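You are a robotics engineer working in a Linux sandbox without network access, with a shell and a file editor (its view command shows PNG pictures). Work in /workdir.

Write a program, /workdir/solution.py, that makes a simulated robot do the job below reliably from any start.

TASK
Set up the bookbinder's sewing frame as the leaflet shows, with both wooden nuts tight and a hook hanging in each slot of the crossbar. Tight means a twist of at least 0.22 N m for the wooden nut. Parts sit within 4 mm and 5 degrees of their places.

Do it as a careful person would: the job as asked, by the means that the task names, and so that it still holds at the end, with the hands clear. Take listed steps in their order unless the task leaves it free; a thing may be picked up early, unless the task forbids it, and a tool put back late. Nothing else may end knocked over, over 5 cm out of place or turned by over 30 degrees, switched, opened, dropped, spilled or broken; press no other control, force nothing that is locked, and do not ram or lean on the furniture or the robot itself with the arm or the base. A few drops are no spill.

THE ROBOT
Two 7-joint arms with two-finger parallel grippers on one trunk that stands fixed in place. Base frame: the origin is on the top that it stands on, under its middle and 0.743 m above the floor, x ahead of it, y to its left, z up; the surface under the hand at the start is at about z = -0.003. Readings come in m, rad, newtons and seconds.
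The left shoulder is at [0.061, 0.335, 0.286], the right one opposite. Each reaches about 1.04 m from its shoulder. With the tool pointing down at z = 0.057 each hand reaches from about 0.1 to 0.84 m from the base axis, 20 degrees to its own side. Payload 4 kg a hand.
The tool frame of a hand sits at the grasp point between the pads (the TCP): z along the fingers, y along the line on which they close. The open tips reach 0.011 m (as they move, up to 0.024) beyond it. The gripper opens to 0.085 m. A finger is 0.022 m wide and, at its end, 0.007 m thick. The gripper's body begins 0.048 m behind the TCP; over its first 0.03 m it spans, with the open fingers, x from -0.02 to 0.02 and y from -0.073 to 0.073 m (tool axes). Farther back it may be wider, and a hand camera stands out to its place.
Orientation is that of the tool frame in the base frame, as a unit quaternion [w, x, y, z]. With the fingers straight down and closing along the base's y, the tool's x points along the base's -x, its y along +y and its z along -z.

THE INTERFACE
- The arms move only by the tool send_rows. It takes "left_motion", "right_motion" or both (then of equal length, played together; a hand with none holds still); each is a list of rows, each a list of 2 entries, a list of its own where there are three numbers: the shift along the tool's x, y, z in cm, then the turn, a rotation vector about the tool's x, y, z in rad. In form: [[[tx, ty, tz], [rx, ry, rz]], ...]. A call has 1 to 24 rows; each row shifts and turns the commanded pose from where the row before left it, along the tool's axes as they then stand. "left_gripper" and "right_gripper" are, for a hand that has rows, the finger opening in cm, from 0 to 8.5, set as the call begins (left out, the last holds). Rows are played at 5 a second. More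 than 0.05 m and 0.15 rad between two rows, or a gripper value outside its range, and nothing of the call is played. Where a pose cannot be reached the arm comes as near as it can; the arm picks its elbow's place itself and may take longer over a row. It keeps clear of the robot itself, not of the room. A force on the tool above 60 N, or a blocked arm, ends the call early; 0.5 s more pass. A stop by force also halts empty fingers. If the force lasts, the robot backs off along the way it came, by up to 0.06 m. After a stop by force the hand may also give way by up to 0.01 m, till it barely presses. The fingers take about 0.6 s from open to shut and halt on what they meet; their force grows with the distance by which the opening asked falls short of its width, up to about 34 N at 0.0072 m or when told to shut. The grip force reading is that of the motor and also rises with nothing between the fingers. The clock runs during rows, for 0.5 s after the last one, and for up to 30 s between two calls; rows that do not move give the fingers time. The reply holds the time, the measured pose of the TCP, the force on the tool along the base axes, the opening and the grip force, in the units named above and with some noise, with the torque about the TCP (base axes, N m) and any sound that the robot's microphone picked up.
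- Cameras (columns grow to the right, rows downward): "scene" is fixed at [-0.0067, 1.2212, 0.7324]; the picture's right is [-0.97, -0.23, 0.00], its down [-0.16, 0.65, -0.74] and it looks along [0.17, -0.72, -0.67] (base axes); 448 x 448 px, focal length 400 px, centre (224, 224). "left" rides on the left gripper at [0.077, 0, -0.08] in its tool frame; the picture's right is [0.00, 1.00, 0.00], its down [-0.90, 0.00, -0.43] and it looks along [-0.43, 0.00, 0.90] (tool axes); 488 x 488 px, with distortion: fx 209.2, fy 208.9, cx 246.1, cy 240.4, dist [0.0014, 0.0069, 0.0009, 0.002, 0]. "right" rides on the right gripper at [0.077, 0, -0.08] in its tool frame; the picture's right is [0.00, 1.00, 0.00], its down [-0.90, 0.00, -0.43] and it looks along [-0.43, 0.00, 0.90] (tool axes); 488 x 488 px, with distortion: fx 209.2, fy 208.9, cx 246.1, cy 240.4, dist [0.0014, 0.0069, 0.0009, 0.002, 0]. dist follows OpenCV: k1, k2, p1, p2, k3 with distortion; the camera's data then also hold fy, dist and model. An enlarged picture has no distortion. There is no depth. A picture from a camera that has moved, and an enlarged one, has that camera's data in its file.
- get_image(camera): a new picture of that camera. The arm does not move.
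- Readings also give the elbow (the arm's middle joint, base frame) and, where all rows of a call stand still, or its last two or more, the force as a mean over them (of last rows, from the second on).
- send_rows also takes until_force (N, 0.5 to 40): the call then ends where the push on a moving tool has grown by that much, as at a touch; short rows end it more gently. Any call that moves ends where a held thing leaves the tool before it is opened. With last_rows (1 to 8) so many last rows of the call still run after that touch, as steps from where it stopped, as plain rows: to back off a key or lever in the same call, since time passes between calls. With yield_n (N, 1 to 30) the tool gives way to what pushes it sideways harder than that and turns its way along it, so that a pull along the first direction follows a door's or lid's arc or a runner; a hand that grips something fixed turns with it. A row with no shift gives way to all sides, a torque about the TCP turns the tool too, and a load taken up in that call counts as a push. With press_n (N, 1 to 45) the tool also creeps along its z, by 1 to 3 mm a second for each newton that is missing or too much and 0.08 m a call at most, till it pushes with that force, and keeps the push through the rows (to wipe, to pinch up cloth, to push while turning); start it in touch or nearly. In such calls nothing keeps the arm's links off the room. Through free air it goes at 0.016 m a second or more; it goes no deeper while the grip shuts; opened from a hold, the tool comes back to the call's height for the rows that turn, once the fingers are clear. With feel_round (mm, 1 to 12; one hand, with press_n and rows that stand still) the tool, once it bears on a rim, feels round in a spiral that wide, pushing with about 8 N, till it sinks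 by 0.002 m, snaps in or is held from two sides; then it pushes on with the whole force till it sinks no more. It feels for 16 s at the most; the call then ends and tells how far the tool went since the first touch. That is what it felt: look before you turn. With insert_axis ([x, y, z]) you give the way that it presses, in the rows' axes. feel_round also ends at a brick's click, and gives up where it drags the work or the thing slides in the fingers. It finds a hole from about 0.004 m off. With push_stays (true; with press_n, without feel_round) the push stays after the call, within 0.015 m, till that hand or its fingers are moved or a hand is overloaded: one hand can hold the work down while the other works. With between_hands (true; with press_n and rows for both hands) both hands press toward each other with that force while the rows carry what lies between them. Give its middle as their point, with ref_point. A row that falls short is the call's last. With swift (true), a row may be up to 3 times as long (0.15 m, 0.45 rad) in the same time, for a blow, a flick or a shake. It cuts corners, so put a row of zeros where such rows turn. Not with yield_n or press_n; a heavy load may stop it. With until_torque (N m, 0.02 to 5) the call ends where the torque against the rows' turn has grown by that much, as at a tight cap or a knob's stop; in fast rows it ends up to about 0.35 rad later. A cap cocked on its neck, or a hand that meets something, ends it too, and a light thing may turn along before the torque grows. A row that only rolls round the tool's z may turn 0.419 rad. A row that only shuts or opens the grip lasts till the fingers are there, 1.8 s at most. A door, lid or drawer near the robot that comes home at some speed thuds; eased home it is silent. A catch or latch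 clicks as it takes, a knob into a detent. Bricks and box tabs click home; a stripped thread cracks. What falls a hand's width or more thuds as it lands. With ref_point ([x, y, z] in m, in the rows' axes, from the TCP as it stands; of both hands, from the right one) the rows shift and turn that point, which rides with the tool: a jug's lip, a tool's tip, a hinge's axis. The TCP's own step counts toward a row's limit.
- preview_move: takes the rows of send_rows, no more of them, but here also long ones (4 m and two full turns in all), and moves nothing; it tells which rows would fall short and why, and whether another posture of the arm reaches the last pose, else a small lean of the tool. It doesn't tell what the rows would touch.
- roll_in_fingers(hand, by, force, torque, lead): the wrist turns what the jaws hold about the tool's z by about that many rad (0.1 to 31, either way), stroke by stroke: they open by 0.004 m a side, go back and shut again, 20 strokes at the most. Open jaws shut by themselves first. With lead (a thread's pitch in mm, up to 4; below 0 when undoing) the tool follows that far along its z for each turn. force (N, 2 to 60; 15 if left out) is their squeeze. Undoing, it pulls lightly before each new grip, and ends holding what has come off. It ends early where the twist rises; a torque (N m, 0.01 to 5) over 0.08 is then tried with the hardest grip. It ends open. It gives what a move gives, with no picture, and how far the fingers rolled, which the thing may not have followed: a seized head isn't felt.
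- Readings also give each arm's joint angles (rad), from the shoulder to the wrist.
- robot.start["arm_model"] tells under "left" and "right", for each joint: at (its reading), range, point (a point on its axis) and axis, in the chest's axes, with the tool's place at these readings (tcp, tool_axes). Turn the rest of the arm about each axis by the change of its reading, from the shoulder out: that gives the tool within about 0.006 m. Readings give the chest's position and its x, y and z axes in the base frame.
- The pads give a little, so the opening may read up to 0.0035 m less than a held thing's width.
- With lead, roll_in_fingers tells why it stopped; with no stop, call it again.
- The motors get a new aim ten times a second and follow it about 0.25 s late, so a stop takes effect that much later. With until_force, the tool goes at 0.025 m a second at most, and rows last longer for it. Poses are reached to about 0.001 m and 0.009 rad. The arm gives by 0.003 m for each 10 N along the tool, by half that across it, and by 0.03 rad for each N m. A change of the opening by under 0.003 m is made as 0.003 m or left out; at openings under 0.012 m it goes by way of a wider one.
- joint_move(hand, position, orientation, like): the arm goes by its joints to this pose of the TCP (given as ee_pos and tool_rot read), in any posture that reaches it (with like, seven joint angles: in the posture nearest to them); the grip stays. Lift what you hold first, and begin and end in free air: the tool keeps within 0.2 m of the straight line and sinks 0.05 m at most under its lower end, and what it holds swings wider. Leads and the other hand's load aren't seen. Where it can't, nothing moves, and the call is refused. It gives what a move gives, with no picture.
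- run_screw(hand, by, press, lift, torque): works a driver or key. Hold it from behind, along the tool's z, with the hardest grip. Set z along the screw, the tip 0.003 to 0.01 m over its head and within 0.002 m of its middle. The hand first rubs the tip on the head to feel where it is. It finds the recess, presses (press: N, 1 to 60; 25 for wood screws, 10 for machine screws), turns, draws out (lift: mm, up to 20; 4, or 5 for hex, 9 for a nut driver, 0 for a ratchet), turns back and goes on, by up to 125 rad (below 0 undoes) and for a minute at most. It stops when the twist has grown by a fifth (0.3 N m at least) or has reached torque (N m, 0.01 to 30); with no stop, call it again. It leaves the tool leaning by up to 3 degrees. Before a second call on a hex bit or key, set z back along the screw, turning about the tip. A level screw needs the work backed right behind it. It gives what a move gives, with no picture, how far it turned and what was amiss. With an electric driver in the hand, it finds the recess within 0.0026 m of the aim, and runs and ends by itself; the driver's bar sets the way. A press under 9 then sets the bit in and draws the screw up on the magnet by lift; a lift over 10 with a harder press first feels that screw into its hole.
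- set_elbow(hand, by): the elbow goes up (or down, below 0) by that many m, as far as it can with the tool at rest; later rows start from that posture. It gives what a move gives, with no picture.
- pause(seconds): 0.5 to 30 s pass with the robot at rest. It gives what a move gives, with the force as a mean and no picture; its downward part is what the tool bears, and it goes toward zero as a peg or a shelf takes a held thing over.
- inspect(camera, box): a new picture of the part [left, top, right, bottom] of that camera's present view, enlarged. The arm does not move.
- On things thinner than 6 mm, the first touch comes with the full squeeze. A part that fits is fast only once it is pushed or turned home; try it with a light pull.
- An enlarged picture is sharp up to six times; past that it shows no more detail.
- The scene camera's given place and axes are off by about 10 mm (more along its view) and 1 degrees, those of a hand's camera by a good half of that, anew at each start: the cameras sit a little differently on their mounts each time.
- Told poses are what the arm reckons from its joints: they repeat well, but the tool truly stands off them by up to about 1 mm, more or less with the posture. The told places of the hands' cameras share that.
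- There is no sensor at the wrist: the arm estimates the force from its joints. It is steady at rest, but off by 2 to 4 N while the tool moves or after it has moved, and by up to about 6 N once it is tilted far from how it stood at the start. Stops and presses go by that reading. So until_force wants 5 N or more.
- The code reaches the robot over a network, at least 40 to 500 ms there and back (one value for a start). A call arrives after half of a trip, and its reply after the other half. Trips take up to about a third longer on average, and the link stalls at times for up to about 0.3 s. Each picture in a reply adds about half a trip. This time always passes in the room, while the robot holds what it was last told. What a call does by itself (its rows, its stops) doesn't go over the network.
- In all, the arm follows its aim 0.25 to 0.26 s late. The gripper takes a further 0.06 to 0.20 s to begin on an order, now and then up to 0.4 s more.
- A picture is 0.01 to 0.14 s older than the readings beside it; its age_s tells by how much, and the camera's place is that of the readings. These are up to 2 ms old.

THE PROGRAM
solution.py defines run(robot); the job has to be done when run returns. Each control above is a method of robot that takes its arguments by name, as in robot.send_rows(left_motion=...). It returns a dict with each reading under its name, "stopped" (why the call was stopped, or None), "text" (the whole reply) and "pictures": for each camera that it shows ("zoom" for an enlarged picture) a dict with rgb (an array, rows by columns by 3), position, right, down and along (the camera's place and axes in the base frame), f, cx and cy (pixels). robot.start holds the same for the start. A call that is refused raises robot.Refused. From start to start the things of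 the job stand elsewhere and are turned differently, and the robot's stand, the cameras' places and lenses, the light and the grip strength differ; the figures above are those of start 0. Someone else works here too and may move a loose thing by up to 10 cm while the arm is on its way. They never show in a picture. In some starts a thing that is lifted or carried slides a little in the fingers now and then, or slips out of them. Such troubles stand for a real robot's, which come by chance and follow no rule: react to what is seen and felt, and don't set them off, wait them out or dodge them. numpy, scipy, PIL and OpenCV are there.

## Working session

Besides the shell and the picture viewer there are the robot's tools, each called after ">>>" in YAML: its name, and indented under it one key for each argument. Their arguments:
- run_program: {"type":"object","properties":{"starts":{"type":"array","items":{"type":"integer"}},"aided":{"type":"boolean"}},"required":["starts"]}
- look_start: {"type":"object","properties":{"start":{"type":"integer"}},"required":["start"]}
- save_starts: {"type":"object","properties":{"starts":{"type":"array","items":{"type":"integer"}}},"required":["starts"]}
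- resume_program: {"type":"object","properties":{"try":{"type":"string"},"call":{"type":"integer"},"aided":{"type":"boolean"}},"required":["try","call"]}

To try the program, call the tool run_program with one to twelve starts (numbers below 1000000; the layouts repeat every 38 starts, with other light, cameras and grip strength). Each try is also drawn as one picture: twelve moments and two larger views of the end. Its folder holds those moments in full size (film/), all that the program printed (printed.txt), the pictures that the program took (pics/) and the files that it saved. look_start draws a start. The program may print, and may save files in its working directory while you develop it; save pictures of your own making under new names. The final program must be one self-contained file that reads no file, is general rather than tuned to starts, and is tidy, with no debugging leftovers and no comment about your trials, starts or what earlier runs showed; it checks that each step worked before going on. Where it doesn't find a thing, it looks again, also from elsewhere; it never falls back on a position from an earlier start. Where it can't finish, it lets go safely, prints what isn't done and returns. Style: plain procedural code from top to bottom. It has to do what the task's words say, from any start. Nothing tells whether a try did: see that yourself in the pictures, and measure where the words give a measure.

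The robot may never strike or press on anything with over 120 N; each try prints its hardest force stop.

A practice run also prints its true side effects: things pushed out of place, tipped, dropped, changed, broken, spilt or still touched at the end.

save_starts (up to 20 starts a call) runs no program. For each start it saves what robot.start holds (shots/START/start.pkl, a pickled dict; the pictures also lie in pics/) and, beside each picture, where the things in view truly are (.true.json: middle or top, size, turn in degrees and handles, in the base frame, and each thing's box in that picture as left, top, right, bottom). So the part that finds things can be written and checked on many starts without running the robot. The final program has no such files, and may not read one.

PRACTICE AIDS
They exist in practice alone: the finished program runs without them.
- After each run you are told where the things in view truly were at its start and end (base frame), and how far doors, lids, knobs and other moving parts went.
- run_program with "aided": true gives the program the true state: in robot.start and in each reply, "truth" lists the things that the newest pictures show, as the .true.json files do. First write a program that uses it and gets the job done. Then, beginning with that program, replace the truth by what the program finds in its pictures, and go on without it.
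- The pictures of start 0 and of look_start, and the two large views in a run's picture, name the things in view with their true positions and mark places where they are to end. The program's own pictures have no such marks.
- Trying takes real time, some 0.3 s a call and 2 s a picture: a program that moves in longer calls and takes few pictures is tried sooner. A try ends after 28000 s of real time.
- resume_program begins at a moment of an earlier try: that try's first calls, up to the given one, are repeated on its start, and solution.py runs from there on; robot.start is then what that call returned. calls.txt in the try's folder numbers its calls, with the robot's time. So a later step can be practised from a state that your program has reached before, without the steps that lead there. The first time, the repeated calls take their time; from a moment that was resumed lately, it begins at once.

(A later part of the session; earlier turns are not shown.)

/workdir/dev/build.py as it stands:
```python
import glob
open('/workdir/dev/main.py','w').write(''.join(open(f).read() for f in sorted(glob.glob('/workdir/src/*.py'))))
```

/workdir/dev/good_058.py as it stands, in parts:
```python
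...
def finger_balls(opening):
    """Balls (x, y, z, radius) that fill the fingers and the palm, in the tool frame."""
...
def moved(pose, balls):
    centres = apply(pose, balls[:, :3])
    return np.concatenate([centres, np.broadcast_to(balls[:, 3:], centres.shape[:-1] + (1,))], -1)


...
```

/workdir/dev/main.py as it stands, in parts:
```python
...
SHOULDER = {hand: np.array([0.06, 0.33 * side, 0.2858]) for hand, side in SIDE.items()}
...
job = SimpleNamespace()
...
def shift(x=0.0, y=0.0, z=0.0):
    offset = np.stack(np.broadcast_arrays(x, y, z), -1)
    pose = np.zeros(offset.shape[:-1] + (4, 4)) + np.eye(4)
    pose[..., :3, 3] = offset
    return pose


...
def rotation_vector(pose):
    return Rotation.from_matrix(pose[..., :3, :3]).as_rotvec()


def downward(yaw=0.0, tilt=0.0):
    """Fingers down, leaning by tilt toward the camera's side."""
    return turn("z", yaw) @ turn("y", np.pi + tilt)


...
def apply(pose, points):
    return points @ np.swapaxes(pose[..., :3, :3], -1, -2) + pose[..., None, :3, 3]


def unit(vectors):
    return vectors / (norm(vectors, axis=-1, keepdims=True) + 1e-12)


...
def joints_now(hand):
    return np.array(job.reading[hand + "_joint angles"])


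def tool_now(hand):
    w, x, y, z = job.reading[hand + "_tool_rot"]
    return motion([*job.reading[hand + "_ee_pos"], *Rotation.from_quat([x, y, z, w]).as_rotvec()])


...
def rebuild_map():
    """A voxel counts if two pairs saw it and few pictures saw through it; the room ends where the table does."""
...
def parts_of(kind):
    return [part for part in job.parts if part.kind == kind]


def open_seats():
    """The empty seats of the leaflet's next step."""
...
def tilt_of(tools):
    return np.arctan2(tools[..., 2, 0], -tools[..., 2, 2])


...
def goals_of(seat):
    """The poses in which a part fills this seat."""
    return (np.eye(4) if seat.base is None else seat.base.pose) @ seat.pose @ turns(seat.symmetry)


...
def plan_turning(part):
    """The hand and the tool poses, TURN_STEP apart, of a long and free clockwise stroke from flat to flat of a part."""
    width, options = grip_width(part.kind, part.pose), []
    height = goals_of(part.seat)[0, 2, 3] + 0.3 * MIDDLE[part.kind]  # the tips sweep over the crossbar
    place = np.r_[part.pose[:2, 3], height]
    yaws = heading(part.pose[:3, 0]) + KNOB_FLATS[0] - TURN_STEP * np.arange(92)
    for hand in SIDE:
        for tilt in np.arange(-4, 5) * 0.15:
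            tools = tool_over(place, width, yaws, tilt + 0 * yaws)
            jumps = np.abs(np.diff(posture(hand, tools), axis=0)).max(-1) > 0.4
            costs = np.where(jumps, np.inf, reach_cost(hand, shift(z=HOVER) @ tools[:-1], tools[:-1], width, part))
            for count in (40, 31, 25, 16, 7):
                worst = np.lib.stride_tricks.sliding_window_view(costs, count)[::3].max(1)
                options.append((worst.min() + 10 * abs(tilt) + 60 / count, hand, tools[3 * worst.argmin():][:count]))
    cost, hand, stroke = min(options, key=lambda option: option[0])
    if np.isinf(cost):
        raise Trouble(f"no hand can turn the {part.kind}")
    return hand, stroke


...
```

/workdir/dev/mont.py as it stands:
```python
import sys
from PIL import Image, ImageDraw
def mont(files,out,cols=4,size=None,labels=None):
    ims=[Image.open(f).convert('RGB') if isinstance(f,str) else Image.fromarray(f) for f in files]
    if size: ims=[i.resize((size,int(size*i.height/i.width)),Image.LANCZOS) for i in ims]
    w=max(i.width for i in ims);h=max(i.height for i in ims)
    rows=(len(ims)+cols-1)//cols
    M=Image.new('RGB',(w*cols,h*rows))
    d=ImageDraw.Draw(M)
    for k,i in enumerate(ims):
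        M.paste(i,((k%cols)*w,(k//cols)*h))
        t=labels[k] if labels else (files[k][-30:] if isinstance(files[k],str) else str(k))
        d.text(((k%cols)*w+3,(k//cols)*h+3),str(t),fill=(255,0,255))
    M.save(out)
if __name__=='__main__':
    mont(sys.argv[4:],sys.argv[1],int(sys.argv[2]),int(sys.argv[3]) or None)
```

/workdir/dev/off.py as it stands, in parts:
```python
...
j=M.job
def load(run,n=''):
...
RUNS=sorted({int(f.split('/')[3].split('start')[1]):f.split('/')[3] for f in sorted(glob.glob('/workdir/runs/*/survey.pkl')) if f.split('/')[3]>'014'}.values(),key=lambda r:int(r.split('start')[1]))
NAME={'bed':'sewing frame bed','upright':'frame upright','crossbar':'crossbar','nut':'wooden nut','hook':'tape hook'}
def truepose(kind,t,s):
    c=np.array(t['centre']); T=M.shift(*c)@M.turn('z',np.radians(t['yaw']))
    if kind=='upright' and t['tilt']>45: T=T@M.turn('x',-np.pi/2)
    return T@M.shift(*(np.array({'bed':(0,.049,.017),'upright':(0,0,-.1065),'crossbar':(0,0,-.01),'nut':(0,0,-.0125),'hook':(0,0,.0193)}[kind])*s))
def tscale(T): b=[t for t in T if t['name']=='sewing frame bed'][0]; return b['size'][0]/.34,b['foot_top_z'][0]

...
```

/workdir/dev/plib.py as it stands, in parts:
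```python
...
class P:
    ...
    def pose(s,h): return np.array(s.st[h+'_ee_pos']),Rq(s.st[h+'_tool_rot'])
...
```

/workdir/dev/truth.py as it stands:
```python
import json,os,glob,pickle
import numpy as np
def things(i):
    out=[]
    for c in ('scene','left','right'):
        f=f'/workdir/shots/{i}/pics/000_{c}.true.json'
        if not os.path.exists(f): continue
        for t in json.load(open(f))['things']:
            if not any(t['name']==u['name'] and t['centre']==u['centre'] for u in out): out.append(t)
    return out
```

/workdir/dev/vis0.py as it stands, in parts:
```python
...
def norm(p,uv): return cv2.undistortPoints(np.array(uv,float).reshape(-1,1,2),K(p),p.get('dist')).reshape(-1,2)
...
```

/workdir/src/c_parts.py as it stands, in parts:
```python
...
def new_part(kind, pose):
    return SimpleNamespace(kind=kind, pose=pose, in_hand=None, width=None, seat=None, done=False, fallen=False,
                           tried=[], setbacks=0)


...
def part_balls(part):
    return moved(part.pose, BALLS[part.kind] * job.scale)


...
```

```bash
cd /workdir; cat > solution.py <<'EOF'
import sys; sys.path.insert(0,'/workdir/dev')
import main as M, numpy as np, re, pickle
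inv=np.linalg.inv
def run(robot):
    M.job.reading=robot.start; now=M.tool_now('right'); out=[]
    def first_short(poses):
        poses=np.array(poses); steps=inv([now,*poses[:-1]])@poses
        t=robot.preview_move(right_motion=np.stack([100*steps[:,:3,3],M.rotation_vector(steps)],1).tolist())['text']
        m=re.search(r'\(row (\d+): ([^;]*)',t)
        k=int(m.group(1))-1 if m else None
        out.append((poses,k,m and m.group(2))); return k,(m.group(2)[-14:] if m else '')
    up=M.shift(z=.08)@now; place=np.array([.1781,.2808,.2455]); S=M.SHOULDER['left']; u=M.unit((place-S)*[1,1,0])
    for yaw in np.radians([40,10,-20,-50,-80,-110,70]):
        line=[]
        for z in (.16,.2,.24,.28,.33):
            ds=np.linspace(.2,.095,22)
            k,why=first_short([up,M.shift(*(S+u*.22)[:2],.33)@M.downward(yaw+np.pi)]+[M.shift(*(S+u*d)[:2],z)@M.downward(yaw+np.pi) for d in ds])
            line.append((z,None if k is None else (round(ds[k-2],3) if k>=2 else 'x'),why))
        print(round(np.degrees(yaw)),line)
    pickle.dump((out,{h:M.joints_now(h) for h in M.SIDE}),open('probe.pkl','wb'))
EOF
```

```text
(no output)
```

>>> resume_program:
  try: "058_start216"
  call: 483

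```text
start 216: the program ran to its end; ended at 763 s after 35 calls; force stops 0; side effects: none; picture: runs/060_start216/film.png
truly, at the start (base frame, m): sewing frame bed middle [0.318, 0.217, 0.008], turned -4.0 degrees; frame upright middle [0.289, 0.368, 0.104], turned 148.0 degrees; frame upright middle [0.425, 0.356, 0.104], turned 109.0 degrees; crossbar middle [0.357, 0.443, 0.001], turned -9.0 degrees; tape hook middle [0.178, 0.012, 0.051], turned -118.0 degrees; tape hook middle [0.151, -0.04, 0.051], turned -118.0 degrees; tape hook middle [0.124, -0.092, 0.051], turned -118.0 degrees; wooden nut middle [0.185, 0.615, 0.004], turned -40.0 degrees; wooden nut middle [0.216, 0.538, 0.004], turned -83.0 degrees; upright stand middle [0.366, 0.579, 0.007], turned -94.0 degrees; hook stand middle [0.151, -0.04, 0.031], turned -118.0 degrees; leaflet middle [0.649, 0.178, 0.125], turned -87.0 degrees; book middle [0.675, 0.636, 0.028], turned -93.0 degrees; letter o type middle [0.344, -0.247, 0.007], turned -94.0 degrees; letter a type middle [0.294, -0.244, 0.007], turned -94.0 degrees; book middle [0.675, 0.636, 0.003], turned -97.0 degrees
truly, at the end (base frame, m): sewing frame bed middle [0.318, 0.217, 0.008], turned -4.0 degrees; frame upright middle [0.178, 0.282, 0.112], turned 86.0 degrees; frame upright middle [0.465, 0.26, 0.112], turned 85.0 degrees; crossbar middle [0.322, 0.271, 0.198], turned -4.0 degrees; tape hook middle [0.178, 0.012, 0.051], turned -118.0 degrees; tape hook middle [0.151, -0.04, 0.051], turned -118.0 degrees; tape hook middle [0.124, -0.092, 0.051], turned -118.0 degrees; wooden nut middle [0.466, 0.26, 0.222], turned -153.0 degrees; wooden nut middle [0.179, 0.281, 0.232], turned -143.0 degrees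; hook stand middle [0.151, -0.04, 0.031], turned -118.0 degrees; upright stand middle [0.366, 0.579, 0.007], turned -94.0 degrees
40 [(0.16, np.float64(0.115), "e robot's body"), (0.2, np.float64(0.125), ' the other arm'), (0.24, np.float64(0.125), ' the other arm'), (0.28, np.float64(0.12), ' the other arm'), (0.33, np.float64(0.095), ' the other arm')]
10 [(0.16, np.float64(0.11), ' the other arm'), (0.2, np.float64(0.11), ' the other arm'), (0.24, np.float64(0.1), ' the other arm'), (0.28, None, ''), (0.33, np.float64(0.095), ' the other arm')]
-20 [(0.16, np.float64(0.115), ' the other arm'), (0.2, np.float64(0.115), ' the other arm'), (0.24, np.float64(0.11), ' the other arm'), (0.28, None, ''), (0.33, np.float64(0.095), ' the other arm')]
-50 [(0.16, np.float64(0.115), ' the other arm'), (0.2, np.float64(0.115), ' the other arm'), (0.24, np.float64(0.11), ' the other arm'), (0.28, None, ''), (0.33, np.float64(0.095), ' the other arm')]
-80 [(0.16, np.float64(0.11), ' the other arm'), (0.2, np.float64(0.11), ' the other arm'), (0.24, np.float64(0.11), ' the other arm'), (0.28, np.float64(0.11), ' the other arm'), (0.33, np.float64(0.095), ' the other arm')]
-110 [(0.16, np.float64(0.125), ' the other arm'), (0.2, np.float64(0.13), ' the other arm'), (0.24, np.float64(0.125), ' the other arm'), (0.28, np.float64(0.12), ' the other arm'), (0.33, np.float64(0.1), ' the other arm')]
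70 [(0.16, np.float64(0.125), ' the other arm'), (0.2, np.float64(0.13), ' the other arm'), (0.24, np.float64(0.13), ' the other arm'), (0.28, np.float64(0.12), ' the other arm'), (0.33, np.float64(0.1), ' the other arm')]
```

View /workdir/runs/058_start217/film.png

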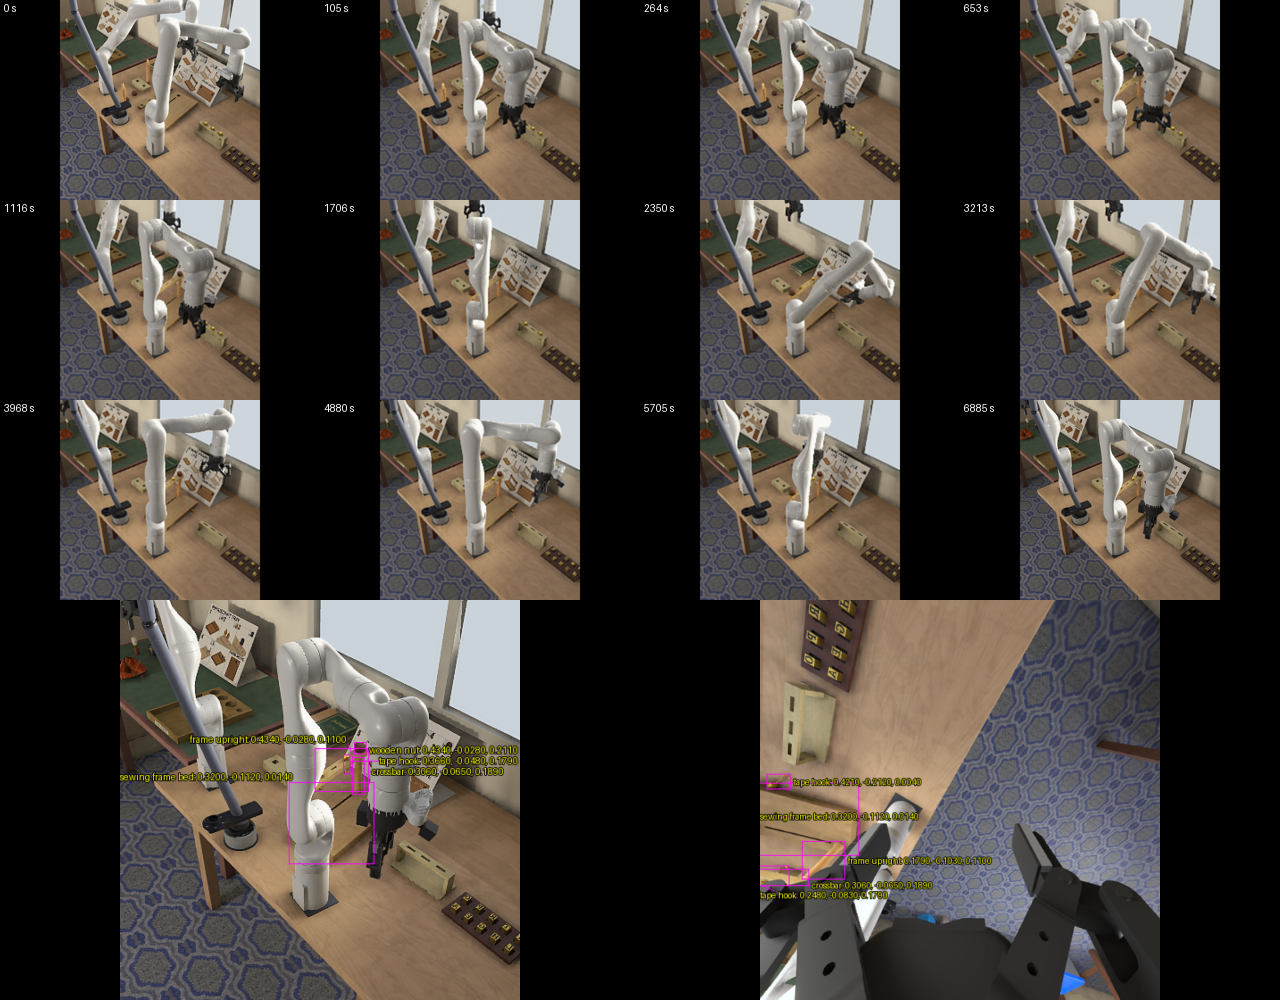

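```bash
cd /workdir; cp dev/good_058.py solution.py; cat > dev/t17.py <<'EOF'
from off import *
out,q=pickle.load(open('/workdir/runs/060_start216/probe.pkl','rb'))
O=M.TRUNK_BALLS; row=[]
for poses,k,why in out:
    if k is None or k<2: row.append('   -   '); 
    else:
        T=(poses[k]+poses[k-1])/2; B=M.moved(T,np.vstack([M.finger_balls(.0592),M.HAND_BALLS]))
        g=np.linalg.norm(B[:,None,:3]-O[:,:3],axis=-1)-O[:,3]-B[:,None,3]; row.append('%5.1f %s'%(g.min()*1000,tuple(map(int,np.unravel_index(g.argmin(),g.shape)))))
    if len(row)==5: print(row); row=[]
EOF
cd dev; python t17.py; cd ..; python - <<'EOF'
import json,glob,numpy as np
calls={int(l.split()[0]):l.split() for l in open('runs/058_start217/calls.txt') if l.split()[0].isdigit()}
P=np.array([.421,-.212,.004])
for f in sorted(glob.glob('runs/058_start217/pics/*_zoom.json'),key=lambda f:int(f.split('/')[-1].split('_')[0])):
    d=json.load(open(f)); n=int(f.split('/')[-1].split('_')[0])
    v=P-np.array(d['position']); a=np.array(d['along']); off=np.linalg.norm(np.cross(v,a))
    if off<.06 and np.linalg.norm(v)<.3 and n in calls and float(calls[n][1])>1000: print(n,calls[n][1],'dist %.2f off %.3f'%(np.linalg.norm(v),off),np.round(d['position'],2))
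EOF
```

```text
['  7.5 (8, 4)', '  5.2 (8, 10)', '  2.7 (8, 10)', '  6.4 (7, 10)', '  0.6 (5, 10)']
['-12.5 (13, 10)', '-12.9 (13, 10)', ' -2.5 (13, 10)', '   -   ', ' 14.7 (5, 10)']
['-18.5 (13, 10)', '-18.9 (13, 10)', ' -3.9 (13, 10)', '   -   ', ' 31.5 (5, 10)']
['-10.8 (13, 10)', '-11.2 (13, 10)', '  2.3 (13, 10)', '   -   ', ' 17.6 (0, 10)']
['  5.0 (4, 10)', ' -5.5 (3, 10)', ' -8.4 (3, 10)', ' -0.4 (2, 10)', '  2.6 (0, 10)']
['  9.3 (3, 4)', '  2.5 (3, 10)', ' -5.1 (3, 10)', ' -0.1 (2, 10)', '  0.0 (0, 10)']
['  9.3 (8, 4)', '  2.5 (8, 10)', ' -0.1 (8, 10)', ' -0.1 (7, 10)', '  0.0 (5, 10)']
978 2277.4 dist 0.21 off 0.011 [ 0.5  -0.15  0.19]
986 2310.6 dist 0.20 off 0.050 [ 0.42 -0.28  0.2 ]
991 2315.8 dist 0.20 off 0.024 [ 0.47 -0.24  0.2 ]
1002 2366.5 dist 0.19 off 0.053 [ 0.49 -0.37  0.09]
1006 2391.1 dist 0.19 off 0.030 [ 0.54 -0.33  0.09]
1016 2420.4 dist 0.20 off 0.050 [ 0.43 -0.3   0.19]
1020 2436.7 dist 0.20 off 0.026 [ 0.48 -0.26  0.19]
1025 2456.5 dist 0.15 off 0.047 [ 0.45 -0.22  0.15]
1040 2516.7 dist 0.20 off 0.035 [ 0.38 -0.24  0.19]
1059 2607.1 dist 0.20 off 0.035 [ 0.39 -0.22  0.2 ]
1078 2667.4 dist 0.20 off 0.035 [ 0.39 -0.26  0.19]
1114 2803.2 dist 0.21 off 0.050 [ 0.5  -0.19  0.2 ]
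1118 2818.8 dist 0.21 off 0.030 [ 0.48 -0.25  0.2 ]
1126 2844.6 dist 0.19 off 0.041 [ 0.4  -0.25  0.19]
1162 2987.0 dist 0.22 off 0.016 [ 0.47 -0.12  0.19]
1171 3019.4 dist 0.20 off 0.038 [ 0.4  -0.26  0.19]
1188 3074.2 dist 0.20 off 0.039 [ 0.4  -0.25  0.19]
1238 3251.2 dist 0.20 off 0.035 [ 0.43 -0.16  0.2 ]
1246 3286.3 dist 0.20 off 0.041 [ 0.41 -0.23  0.2 ]
1255 3303.4 dist 0.20 off 0.040 [ 0.4  -0.25  0.19]
1848 5457.7 dist 0.25 off 0.054 [ 0.45 -0.12  0.23]
1852 5462.4 dist 0.24 off 0.035 [ 0.5  -0.17  0.23]
1861 5504.6 dist 0.20 off 0.032 [ 0.44 -0.16  0.2 ]
1869 5530.6 dist 0.20 off 0.042 [ 0.4  -0.25  0.19]
1910 5672.4 dist 0.19 off 0.037 [ 0.4  -0.25  0.19]
1918 5699.8 dist 0.20 off 0.038 [ 0.4  -0.26  0.2 ]
1936 5741.9 dist 0.20 off 0.040 [ 0.41 -0.23  0.21]
```

```bash
cd /workdir; cat dev/mont.py; python - <<'EOF'
import cv2,numpy as np,glob
R='runs/058_start217/pics/'
ims=[]
for n in (978,991,1006,1020,1025,1040,1059,1078,1126,1171,1255,1936):
    im=cv2.resize(cv2.imread(glob.glob(R+'%03d_zoom.png'%n)[0]),(380,380)); cv2.putText(im,str(n),(5,20),0,.7,(255,255,255),2); ims.append(im)
cv2.imwrite('/tmp/a217.png',np.vstack([np.hstack(ims[i:i+4]) for i in (0,4,8)]))
EOF
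awk '$1>=1000 && $1<=1090' runs/058_start217/calls.txt | awk '{printf "%s:%s:%s ",$1,$2,substr($4,1,5)}'
```

```text
import sys
from PIL import Image, ImageDraw
def mont(files,out,cols=4,size=None,labels=None):
    ims=[Image.open(f).convert('RGB') if isinstance(f,str) else Image.fromarray(f) for f in files]
    if size: ims=[i.resize((size,int(size*i.height/i.width)),Image.LANCZOS) for i in ims]
    w=max(i.width for i in ims);h=max(i.height for i in ims)
    rows=(len(ims)+cols-1)//cols
    M=Image.new('RGB',(w*cols,h*rows))
    d=ImageDraw.Draw(M)
    for k,i in enumerate(ims):
        M.paste(i,((k%cols)*w,(k//cols)*h))
        t=labels[k] if labels else (files[k][-30:] if isinstance(files[k],str) else str(k))
        d.text(((k%cols)*w+3,(k//cols)*h+3),str(t),fill=(255,0,255))
    M.save(out)
if __name__=='__main__':
    mont(sys.argv[4:],sys.argv[1],int(sys.argv[2]),int(sys.argv[3]) or None)
1000:2362.7:send_ 1001:2364.7:send_ 1002:2366.5:send_ 1003:2388.3:joint 1004:2389.9:pause 1005:2390.4:get_i 1006:2391.1:inspe 1007:2392.9:send_ 1008:2394.4:pause 1009:2395.0:get_i 1010:2395.8:inspe 1011:2410.6:send_ 1012:2411.8:send_ 1013:2413.1:send_ 1014:2414.3:send_ 1015:2419.8:joint 1016:2420.4:get_i 1017:2430.5:joint 1018:2431.1:get_i 1019:2436.2:joint 1020:2436.7:get_i 1021:2440.9:joint 1022:2441.5:get_i 1023:2446.6:joint 1024:2447.2:get_i 1025:2456.5:joint 1026:2457.0:get_i 1027:2462.8:joint 1028:2463.3:get_i 1029:2470.5:joint 1030:2471.0:get_i 1031:2476.0:joint 1032:2479.9:joint 1033:2483.5:joint 1034:2489.6:joint 1035:2490.1:get_i 1036:2497.8:joint 1037:2498.3:get_i 1038:2505.1:joint 1039:2505.6:get_i 1040:2516.7:joint 1041:2517.2:get_i 1042:2549.8:joint 1043:2551.3:pause 1044:2551.9:get_i 1045:2552.8:inspe 1046:2554.6:send_ 1047:2556.2:pause 1048:2556.6:get_i 1049:2557.4:inspe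 1050:2583.0:joint 1051:2584.6:pause 1052:2585.3:get_i 1053:2585.9:inspe 1054:2588.1:send_ 1055:2589.6:pause 1056:2590.2:get_i 1057:2590.9:inspe 1058:2605.8:send_ 1059:2607.1:send_ 1060:2608.3:send_ 1061:2609.5:send_ 1062:2613.7:joint 1063:2614.2:get_i 1064:2620.9:joint 1065:2621.4:get_i 1066:2628.3:joint 1067:2628.9:get_i 1068:2633.6:joint 1069:2634.1:get_i 1070:2639.8:joint 1071:2643.8:joint 1072:2644.4:get_i 1073:2649.9:joint 1074:2650.5:get_i 1075:2657.2:joint 1076:2657.7:get_i 1077:2666.9:joint 1078:2667.4:get_i 1079:2673.3:joint 1080:2673.8:get_i 1081:2679.5:joint 1082:2680.2:get_i 1083:2685.4:joint 1084:2685.9:get_i 1085:2709.4:joint 1086:2710.9:pause 1087:2711.4:get_i 1088:2712.2:inspe 1089:2714.1:send_ 1090:2715.6:pause 
```

View /tmp/a217.png

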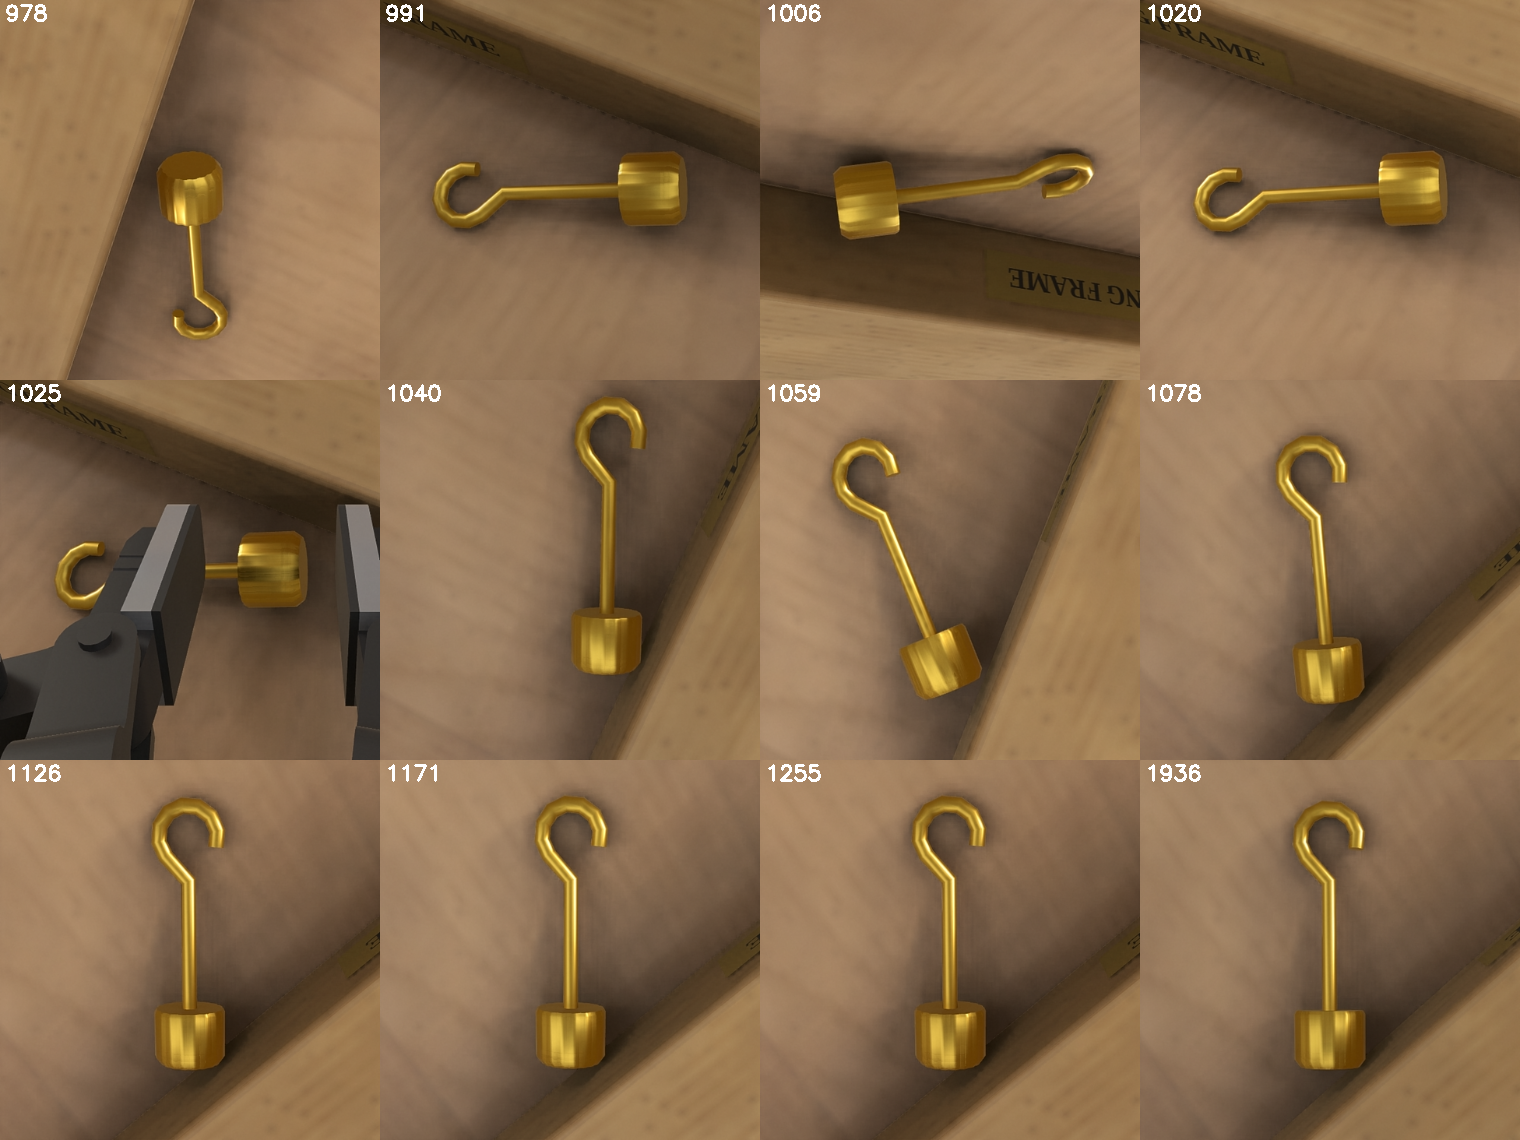

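```bash
cd /workdir; grep -n "WIRE\b\|WIRE_THICKNESS\|^RADIUS\|^MIDDLE\|^BALLS\|^BED_\|def lies\|def stands\|def new_part" -A2 src/c_parts.py | head -70; cat dev/resume.py; cat > dev/t18.py <<'EOF'
from off import *
import inspect
inv=np.linalg.inv
seen={}
for r in RUNS: seen[int(r.split('start')[1])%38]=r
src=inspect.getsource(M.plan_turning)
for lay,run in sorted(seen.items()):
    T=[t for t in things(lay if lay!=9 else 47) if t['name']==NAME['bed']]
    if T:
        P=M.apply(truepose('bed',T[0],1.07),np.array([[.145,0,0],[-.145,0,0]]))
        if min(np.linalg.norm((P-M.SHOULDER[h])[:,:2],axis=1).min() for h in M.SIDE)>.17: continue
    T=load(run); s0,_=tscale(T)
    ghosts=[M.new_part(k,truepose(k,t,s0)) for t in T for k in M.COUNT if t['name']==NAME[k]]
    j.scale=s0; j.erased+=[M.part_balls(p)[:,:3] for p in ghosts]
    for s in (.93,1.07):
        j.scale=s; j.parts=[]
        j.bed=M.new_part('bed',truepose('bed',[t for t in T if t['name']==NAME['bed']][0],s)); j.table=j.bed.pose[2,3]-M.BED_HEIGHT*s; M.rebuild_map()
        while M.open_seats()[0].kind!='hook':
            seat=M.open_seats()[0]; p=M.new_part(seat.kind,M.goals_of(seat)[0]); p.seat=seat; j.parts.append(p)
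        nut=min(M.parts_of('nut'),key=lambda n:min(np.linalg.norm((n.pose[:3,3]-M.SHOULDER[h])[:2]) for h in M.SIDE)); out=[]
        for w in (1,2,4):
            exec(src.replace('(worst.min() +','(%g*worst.min() +'%w),vars(M))
            try: h,st=M.plan_turning(nut)
            except M.Trouble as e: out.append(str(e)); continue
            B=M.moved(st,M.finger_balls(.04*s+.016)); O=M.TRUNK_BALLS
            g=np.linalg.norm(B[...,None,:3]-O[:,:3],axis=-1)-O[:,3]-B[...,None,3]
            out.append('%s tilt %.2f n %d gap %.0f'%(h,M.tilt_of(st[0]),len(st),g.min()*1000))
        print(lay,s,'d %.3f'%min(np.linalg.norm((nut.pose[:3,3]-M.SHOULDER[h])[:2]) for h in M.SIDE),out,flush=True)
EOF
cd dev; timeout 500 python t18.py
```

```text
29:BED_HEIGHT, TENON, SHOULDER_HEIGHT, UPRIGHT_HEIGHT, BAR_HEIGHT, STAND_HEIGHT = 0.034, 0.026, 0.177, 0.213, 0.02, 0.075
30:BED_MIDDLE, BED_HALF = np.array([[0, -0.049, -BED_HEIGHT / 2], [0.17, 0.095, BED_HEIGHT / 2]])
31-
32-# Origins: the middle of the bed's slot, on its top; the underside of a hook's knob; else the middle of the underside.
--
53:WIRE = np.vstack([[0, 0, -0.02], [0, 0, -0.0326],
54-                  0.00745 * turn("y", np.linspace(-0.85, 3.38, 12))[:, :3, 0] + [0, 0, -0.0434]])
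55:WIRE_THICKNESS = 0.0032
56-RAIL = grid(np.linspace(-0.03, 0.03, 7), [-0.01, 0, 0.01], [-0.008])  # the stand's rail under a hook
57-# Solid pieces on a part's z axis: bottom, top, half length, half width (0 for a round piece).
--
66:BALLS = {
67-    "bed": np.zeros((0, 4)),
68-    "upright": np.array([[0, 0, z, 0.016] for z in np.linspace(0.016, 0.176, 9)] + [[0, 0, 0.204, 0.009]]),
--
73:MIDDLE = {"upright": 0.106, "crossbar": 0.01, "nut": 0.011, "hook": 0.007}  # of a part's bulk, on its z axis
74:RADIUS = {"upright": 0.0165, "nut": 0.0198, "hook": 0.0095}
75-
76-
--
82:def stands(pose):
83-    return pose[..., 2, 2] > 0.7
84-
--
86:def lies(pose):
87-    return abs(pose[2, 2]) <= 0.7
88-
--
90:def new_part(kind, pose):
91-    return SimpleNamespace(kind=kind, pose=pose, in_hand=None, width=None, seat=None, done=False, fallen=False,
92-                           tried=[], setbacks=0)
"""Restores the job of an earlier wrapped try, for resume_program."""
import pickle, numpy as np
def restore(M,robot,run,n):
    j=M.job; d=pickle.load(open(f'/workdir/runs/{run}/survey.pkl','rb')); M.begin(robot); j.mount=d['mount']; first=[]
    for (hand,data,reading),depth in zip(d['raw'],d['depths']):
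        j.reading=reading; p=M.new_picture(hand,data); p.depth=depth; p.aim=p.tool; first.append(p)
    vars(j).update(pickle.load(open(f'/workdir/runs/{run}/state{n}.pkl','rb')))
    j.robot,j.reading,j.first_pictures,j.pictures=robot,robot.pause(seconds=.5),first,list(first)
    j.aim={h:M.tool_now(h) for h in M.SIDE}
def carry_on(M):
    kind=M.open_seats()[0].kind
    def step(): return sum(bool(p.seat) for p in M.parts_of(kind))<M.COUNT[kind] and M.next_step()
    M.back_off(); M.persist(step,40)
0 0.93 d 0.151 ['left tilt -0.00 n 40 gap 18', 'left tilt -0.00 n 31 gap 18', 'left tilt -0.00 n 31 gap 18']
0 1.07 d 0.130 ['left tilt -0.00 n 40 gap -2', 'left tilt -0.15 n 16 gap 16', 'left tilt -0.30 n 16 gap 22']
7 0.93 d 0.123 ['left tilt -0.15 n 16 gap 8', 'left tilt -0.30 n 16 gap 16', 'left tilt -0.45 n 16 gap 25']
7 1.07 d 0.103 ['left tilt -0.15 n 7 gap 12', 'left tilt -0.30 n 7 gap 18', 'left tilt -0.45 n 7 gap 24']
8 0.93 d 0.126 ['left tilt -0.15 n 16 gap 7', 'left tilt -0.30 n 16 gap 15', 'left tilt -0.45 n 16 gap 23']
8 1.07 d 0.110 ['right tilt -0.15 n 7 gap 17', 'right tilt -0.15 n 7 gap 17', 'right tilt -0.30 n 7 gap 23']
10 0.93 d 0.164 ['left tilt -0.00 n 40 gap 31', 'left tilt -0.00 n 40 gap 31', 'left tilt -0.00 n 40 gap 31']
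10 1.07 d 0.156 ['left tilt -0.00 n 40 gap 24', 'left tilt -0.00 n 40 gap 24', 'left tilt -0.00 n 31 gap 24']
13 0.93 d 0.186 ['left tilt -0.00 n 40 gap 54', 'left tilt -0.00 n 40 gap 54', 'left tilt -0.00 n 40 gap 54']
13 1.07 d 0.169 ['right tilt -0.00 n 40 gap 36', 'right tilt -0.00 n 40 gap 36', 'right tilt -0.00 n 40 gap 36']
20 0.93 d 0.178 ['left tilt -0.00 n 40 gap 46', 'left tilt -0.00 n 40 gap 46', 'left tilt -0.00 n 40 gap 46']
20 1.07 d 0.161 ['left tilt -0.00 n 40 gap 28', 'left tilt -0.00 n 40 gap 28', 'left tilt -0.00 n 40 gap 28']
21 0.93 d 0.181 ['right tilt -0.00 n 40 gap 48', 'right tilt -0.00 n 40 gap 48', 'right tilt -0.00 n 40 gap 48']
21 1.07 d 0.161 ['left tilt -0.00 n 40 gap 28', 'left tilt -0.00 n 40 gap 28', 'left tilt -0.00 n 40 gap 28']
26 0.93 d 0.148 ['left tilt -0.00 n 31 gap 16', 'right tilt -0.00 n 25 gap 16', 'right tilt -0.00 n 16 gap 18']
26 1.07 d 0.128 ['right tilt -0.00 n 16 gap 5', 'left tilt -0.30 n 16 gap 21', 'right tilt -0.15 n 7 gap 36']
31 0.93 d 0.179 ['left tilt -0.00 n 40 gap 47', 'left tilt -0.00 n 40 gap 47', 'left tilt -0.00 n 40 gap 47']
31 1.07 d 0.160 ['left tilt -0.00 n 40 gap 27', 'left tilt -0.00 n 40 gap 27', 'left tilt -0.00 n 40 gap 27']
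32 0.93 d 0.139 ['left tilt -0.00 n 31 gap 7', 'left tilt -0.15 n 16 gap 18', 'left tilt -0.15 n 16 gap 18']
32 1.07 d 0.128 ['left tilt -0.00 n 16 gap 6', 'left tilt -0.15 n 16 gap 13', 'left tilt -0.30 n 16 gap 21']
33 0.93 d 0.169 ['left tilt -0.00 n 40 gap 37', 'left tilt -0.00 n 40 gap 37', 'left tilt -0.00 n 40 gap 37']
33 1.07 d 0.159 ['left tilt -0.00 n 40 gap 25', 'left tilt -0.00 n 40 gap 25', 'left tilt -0.00 n 40 gap 25']
```

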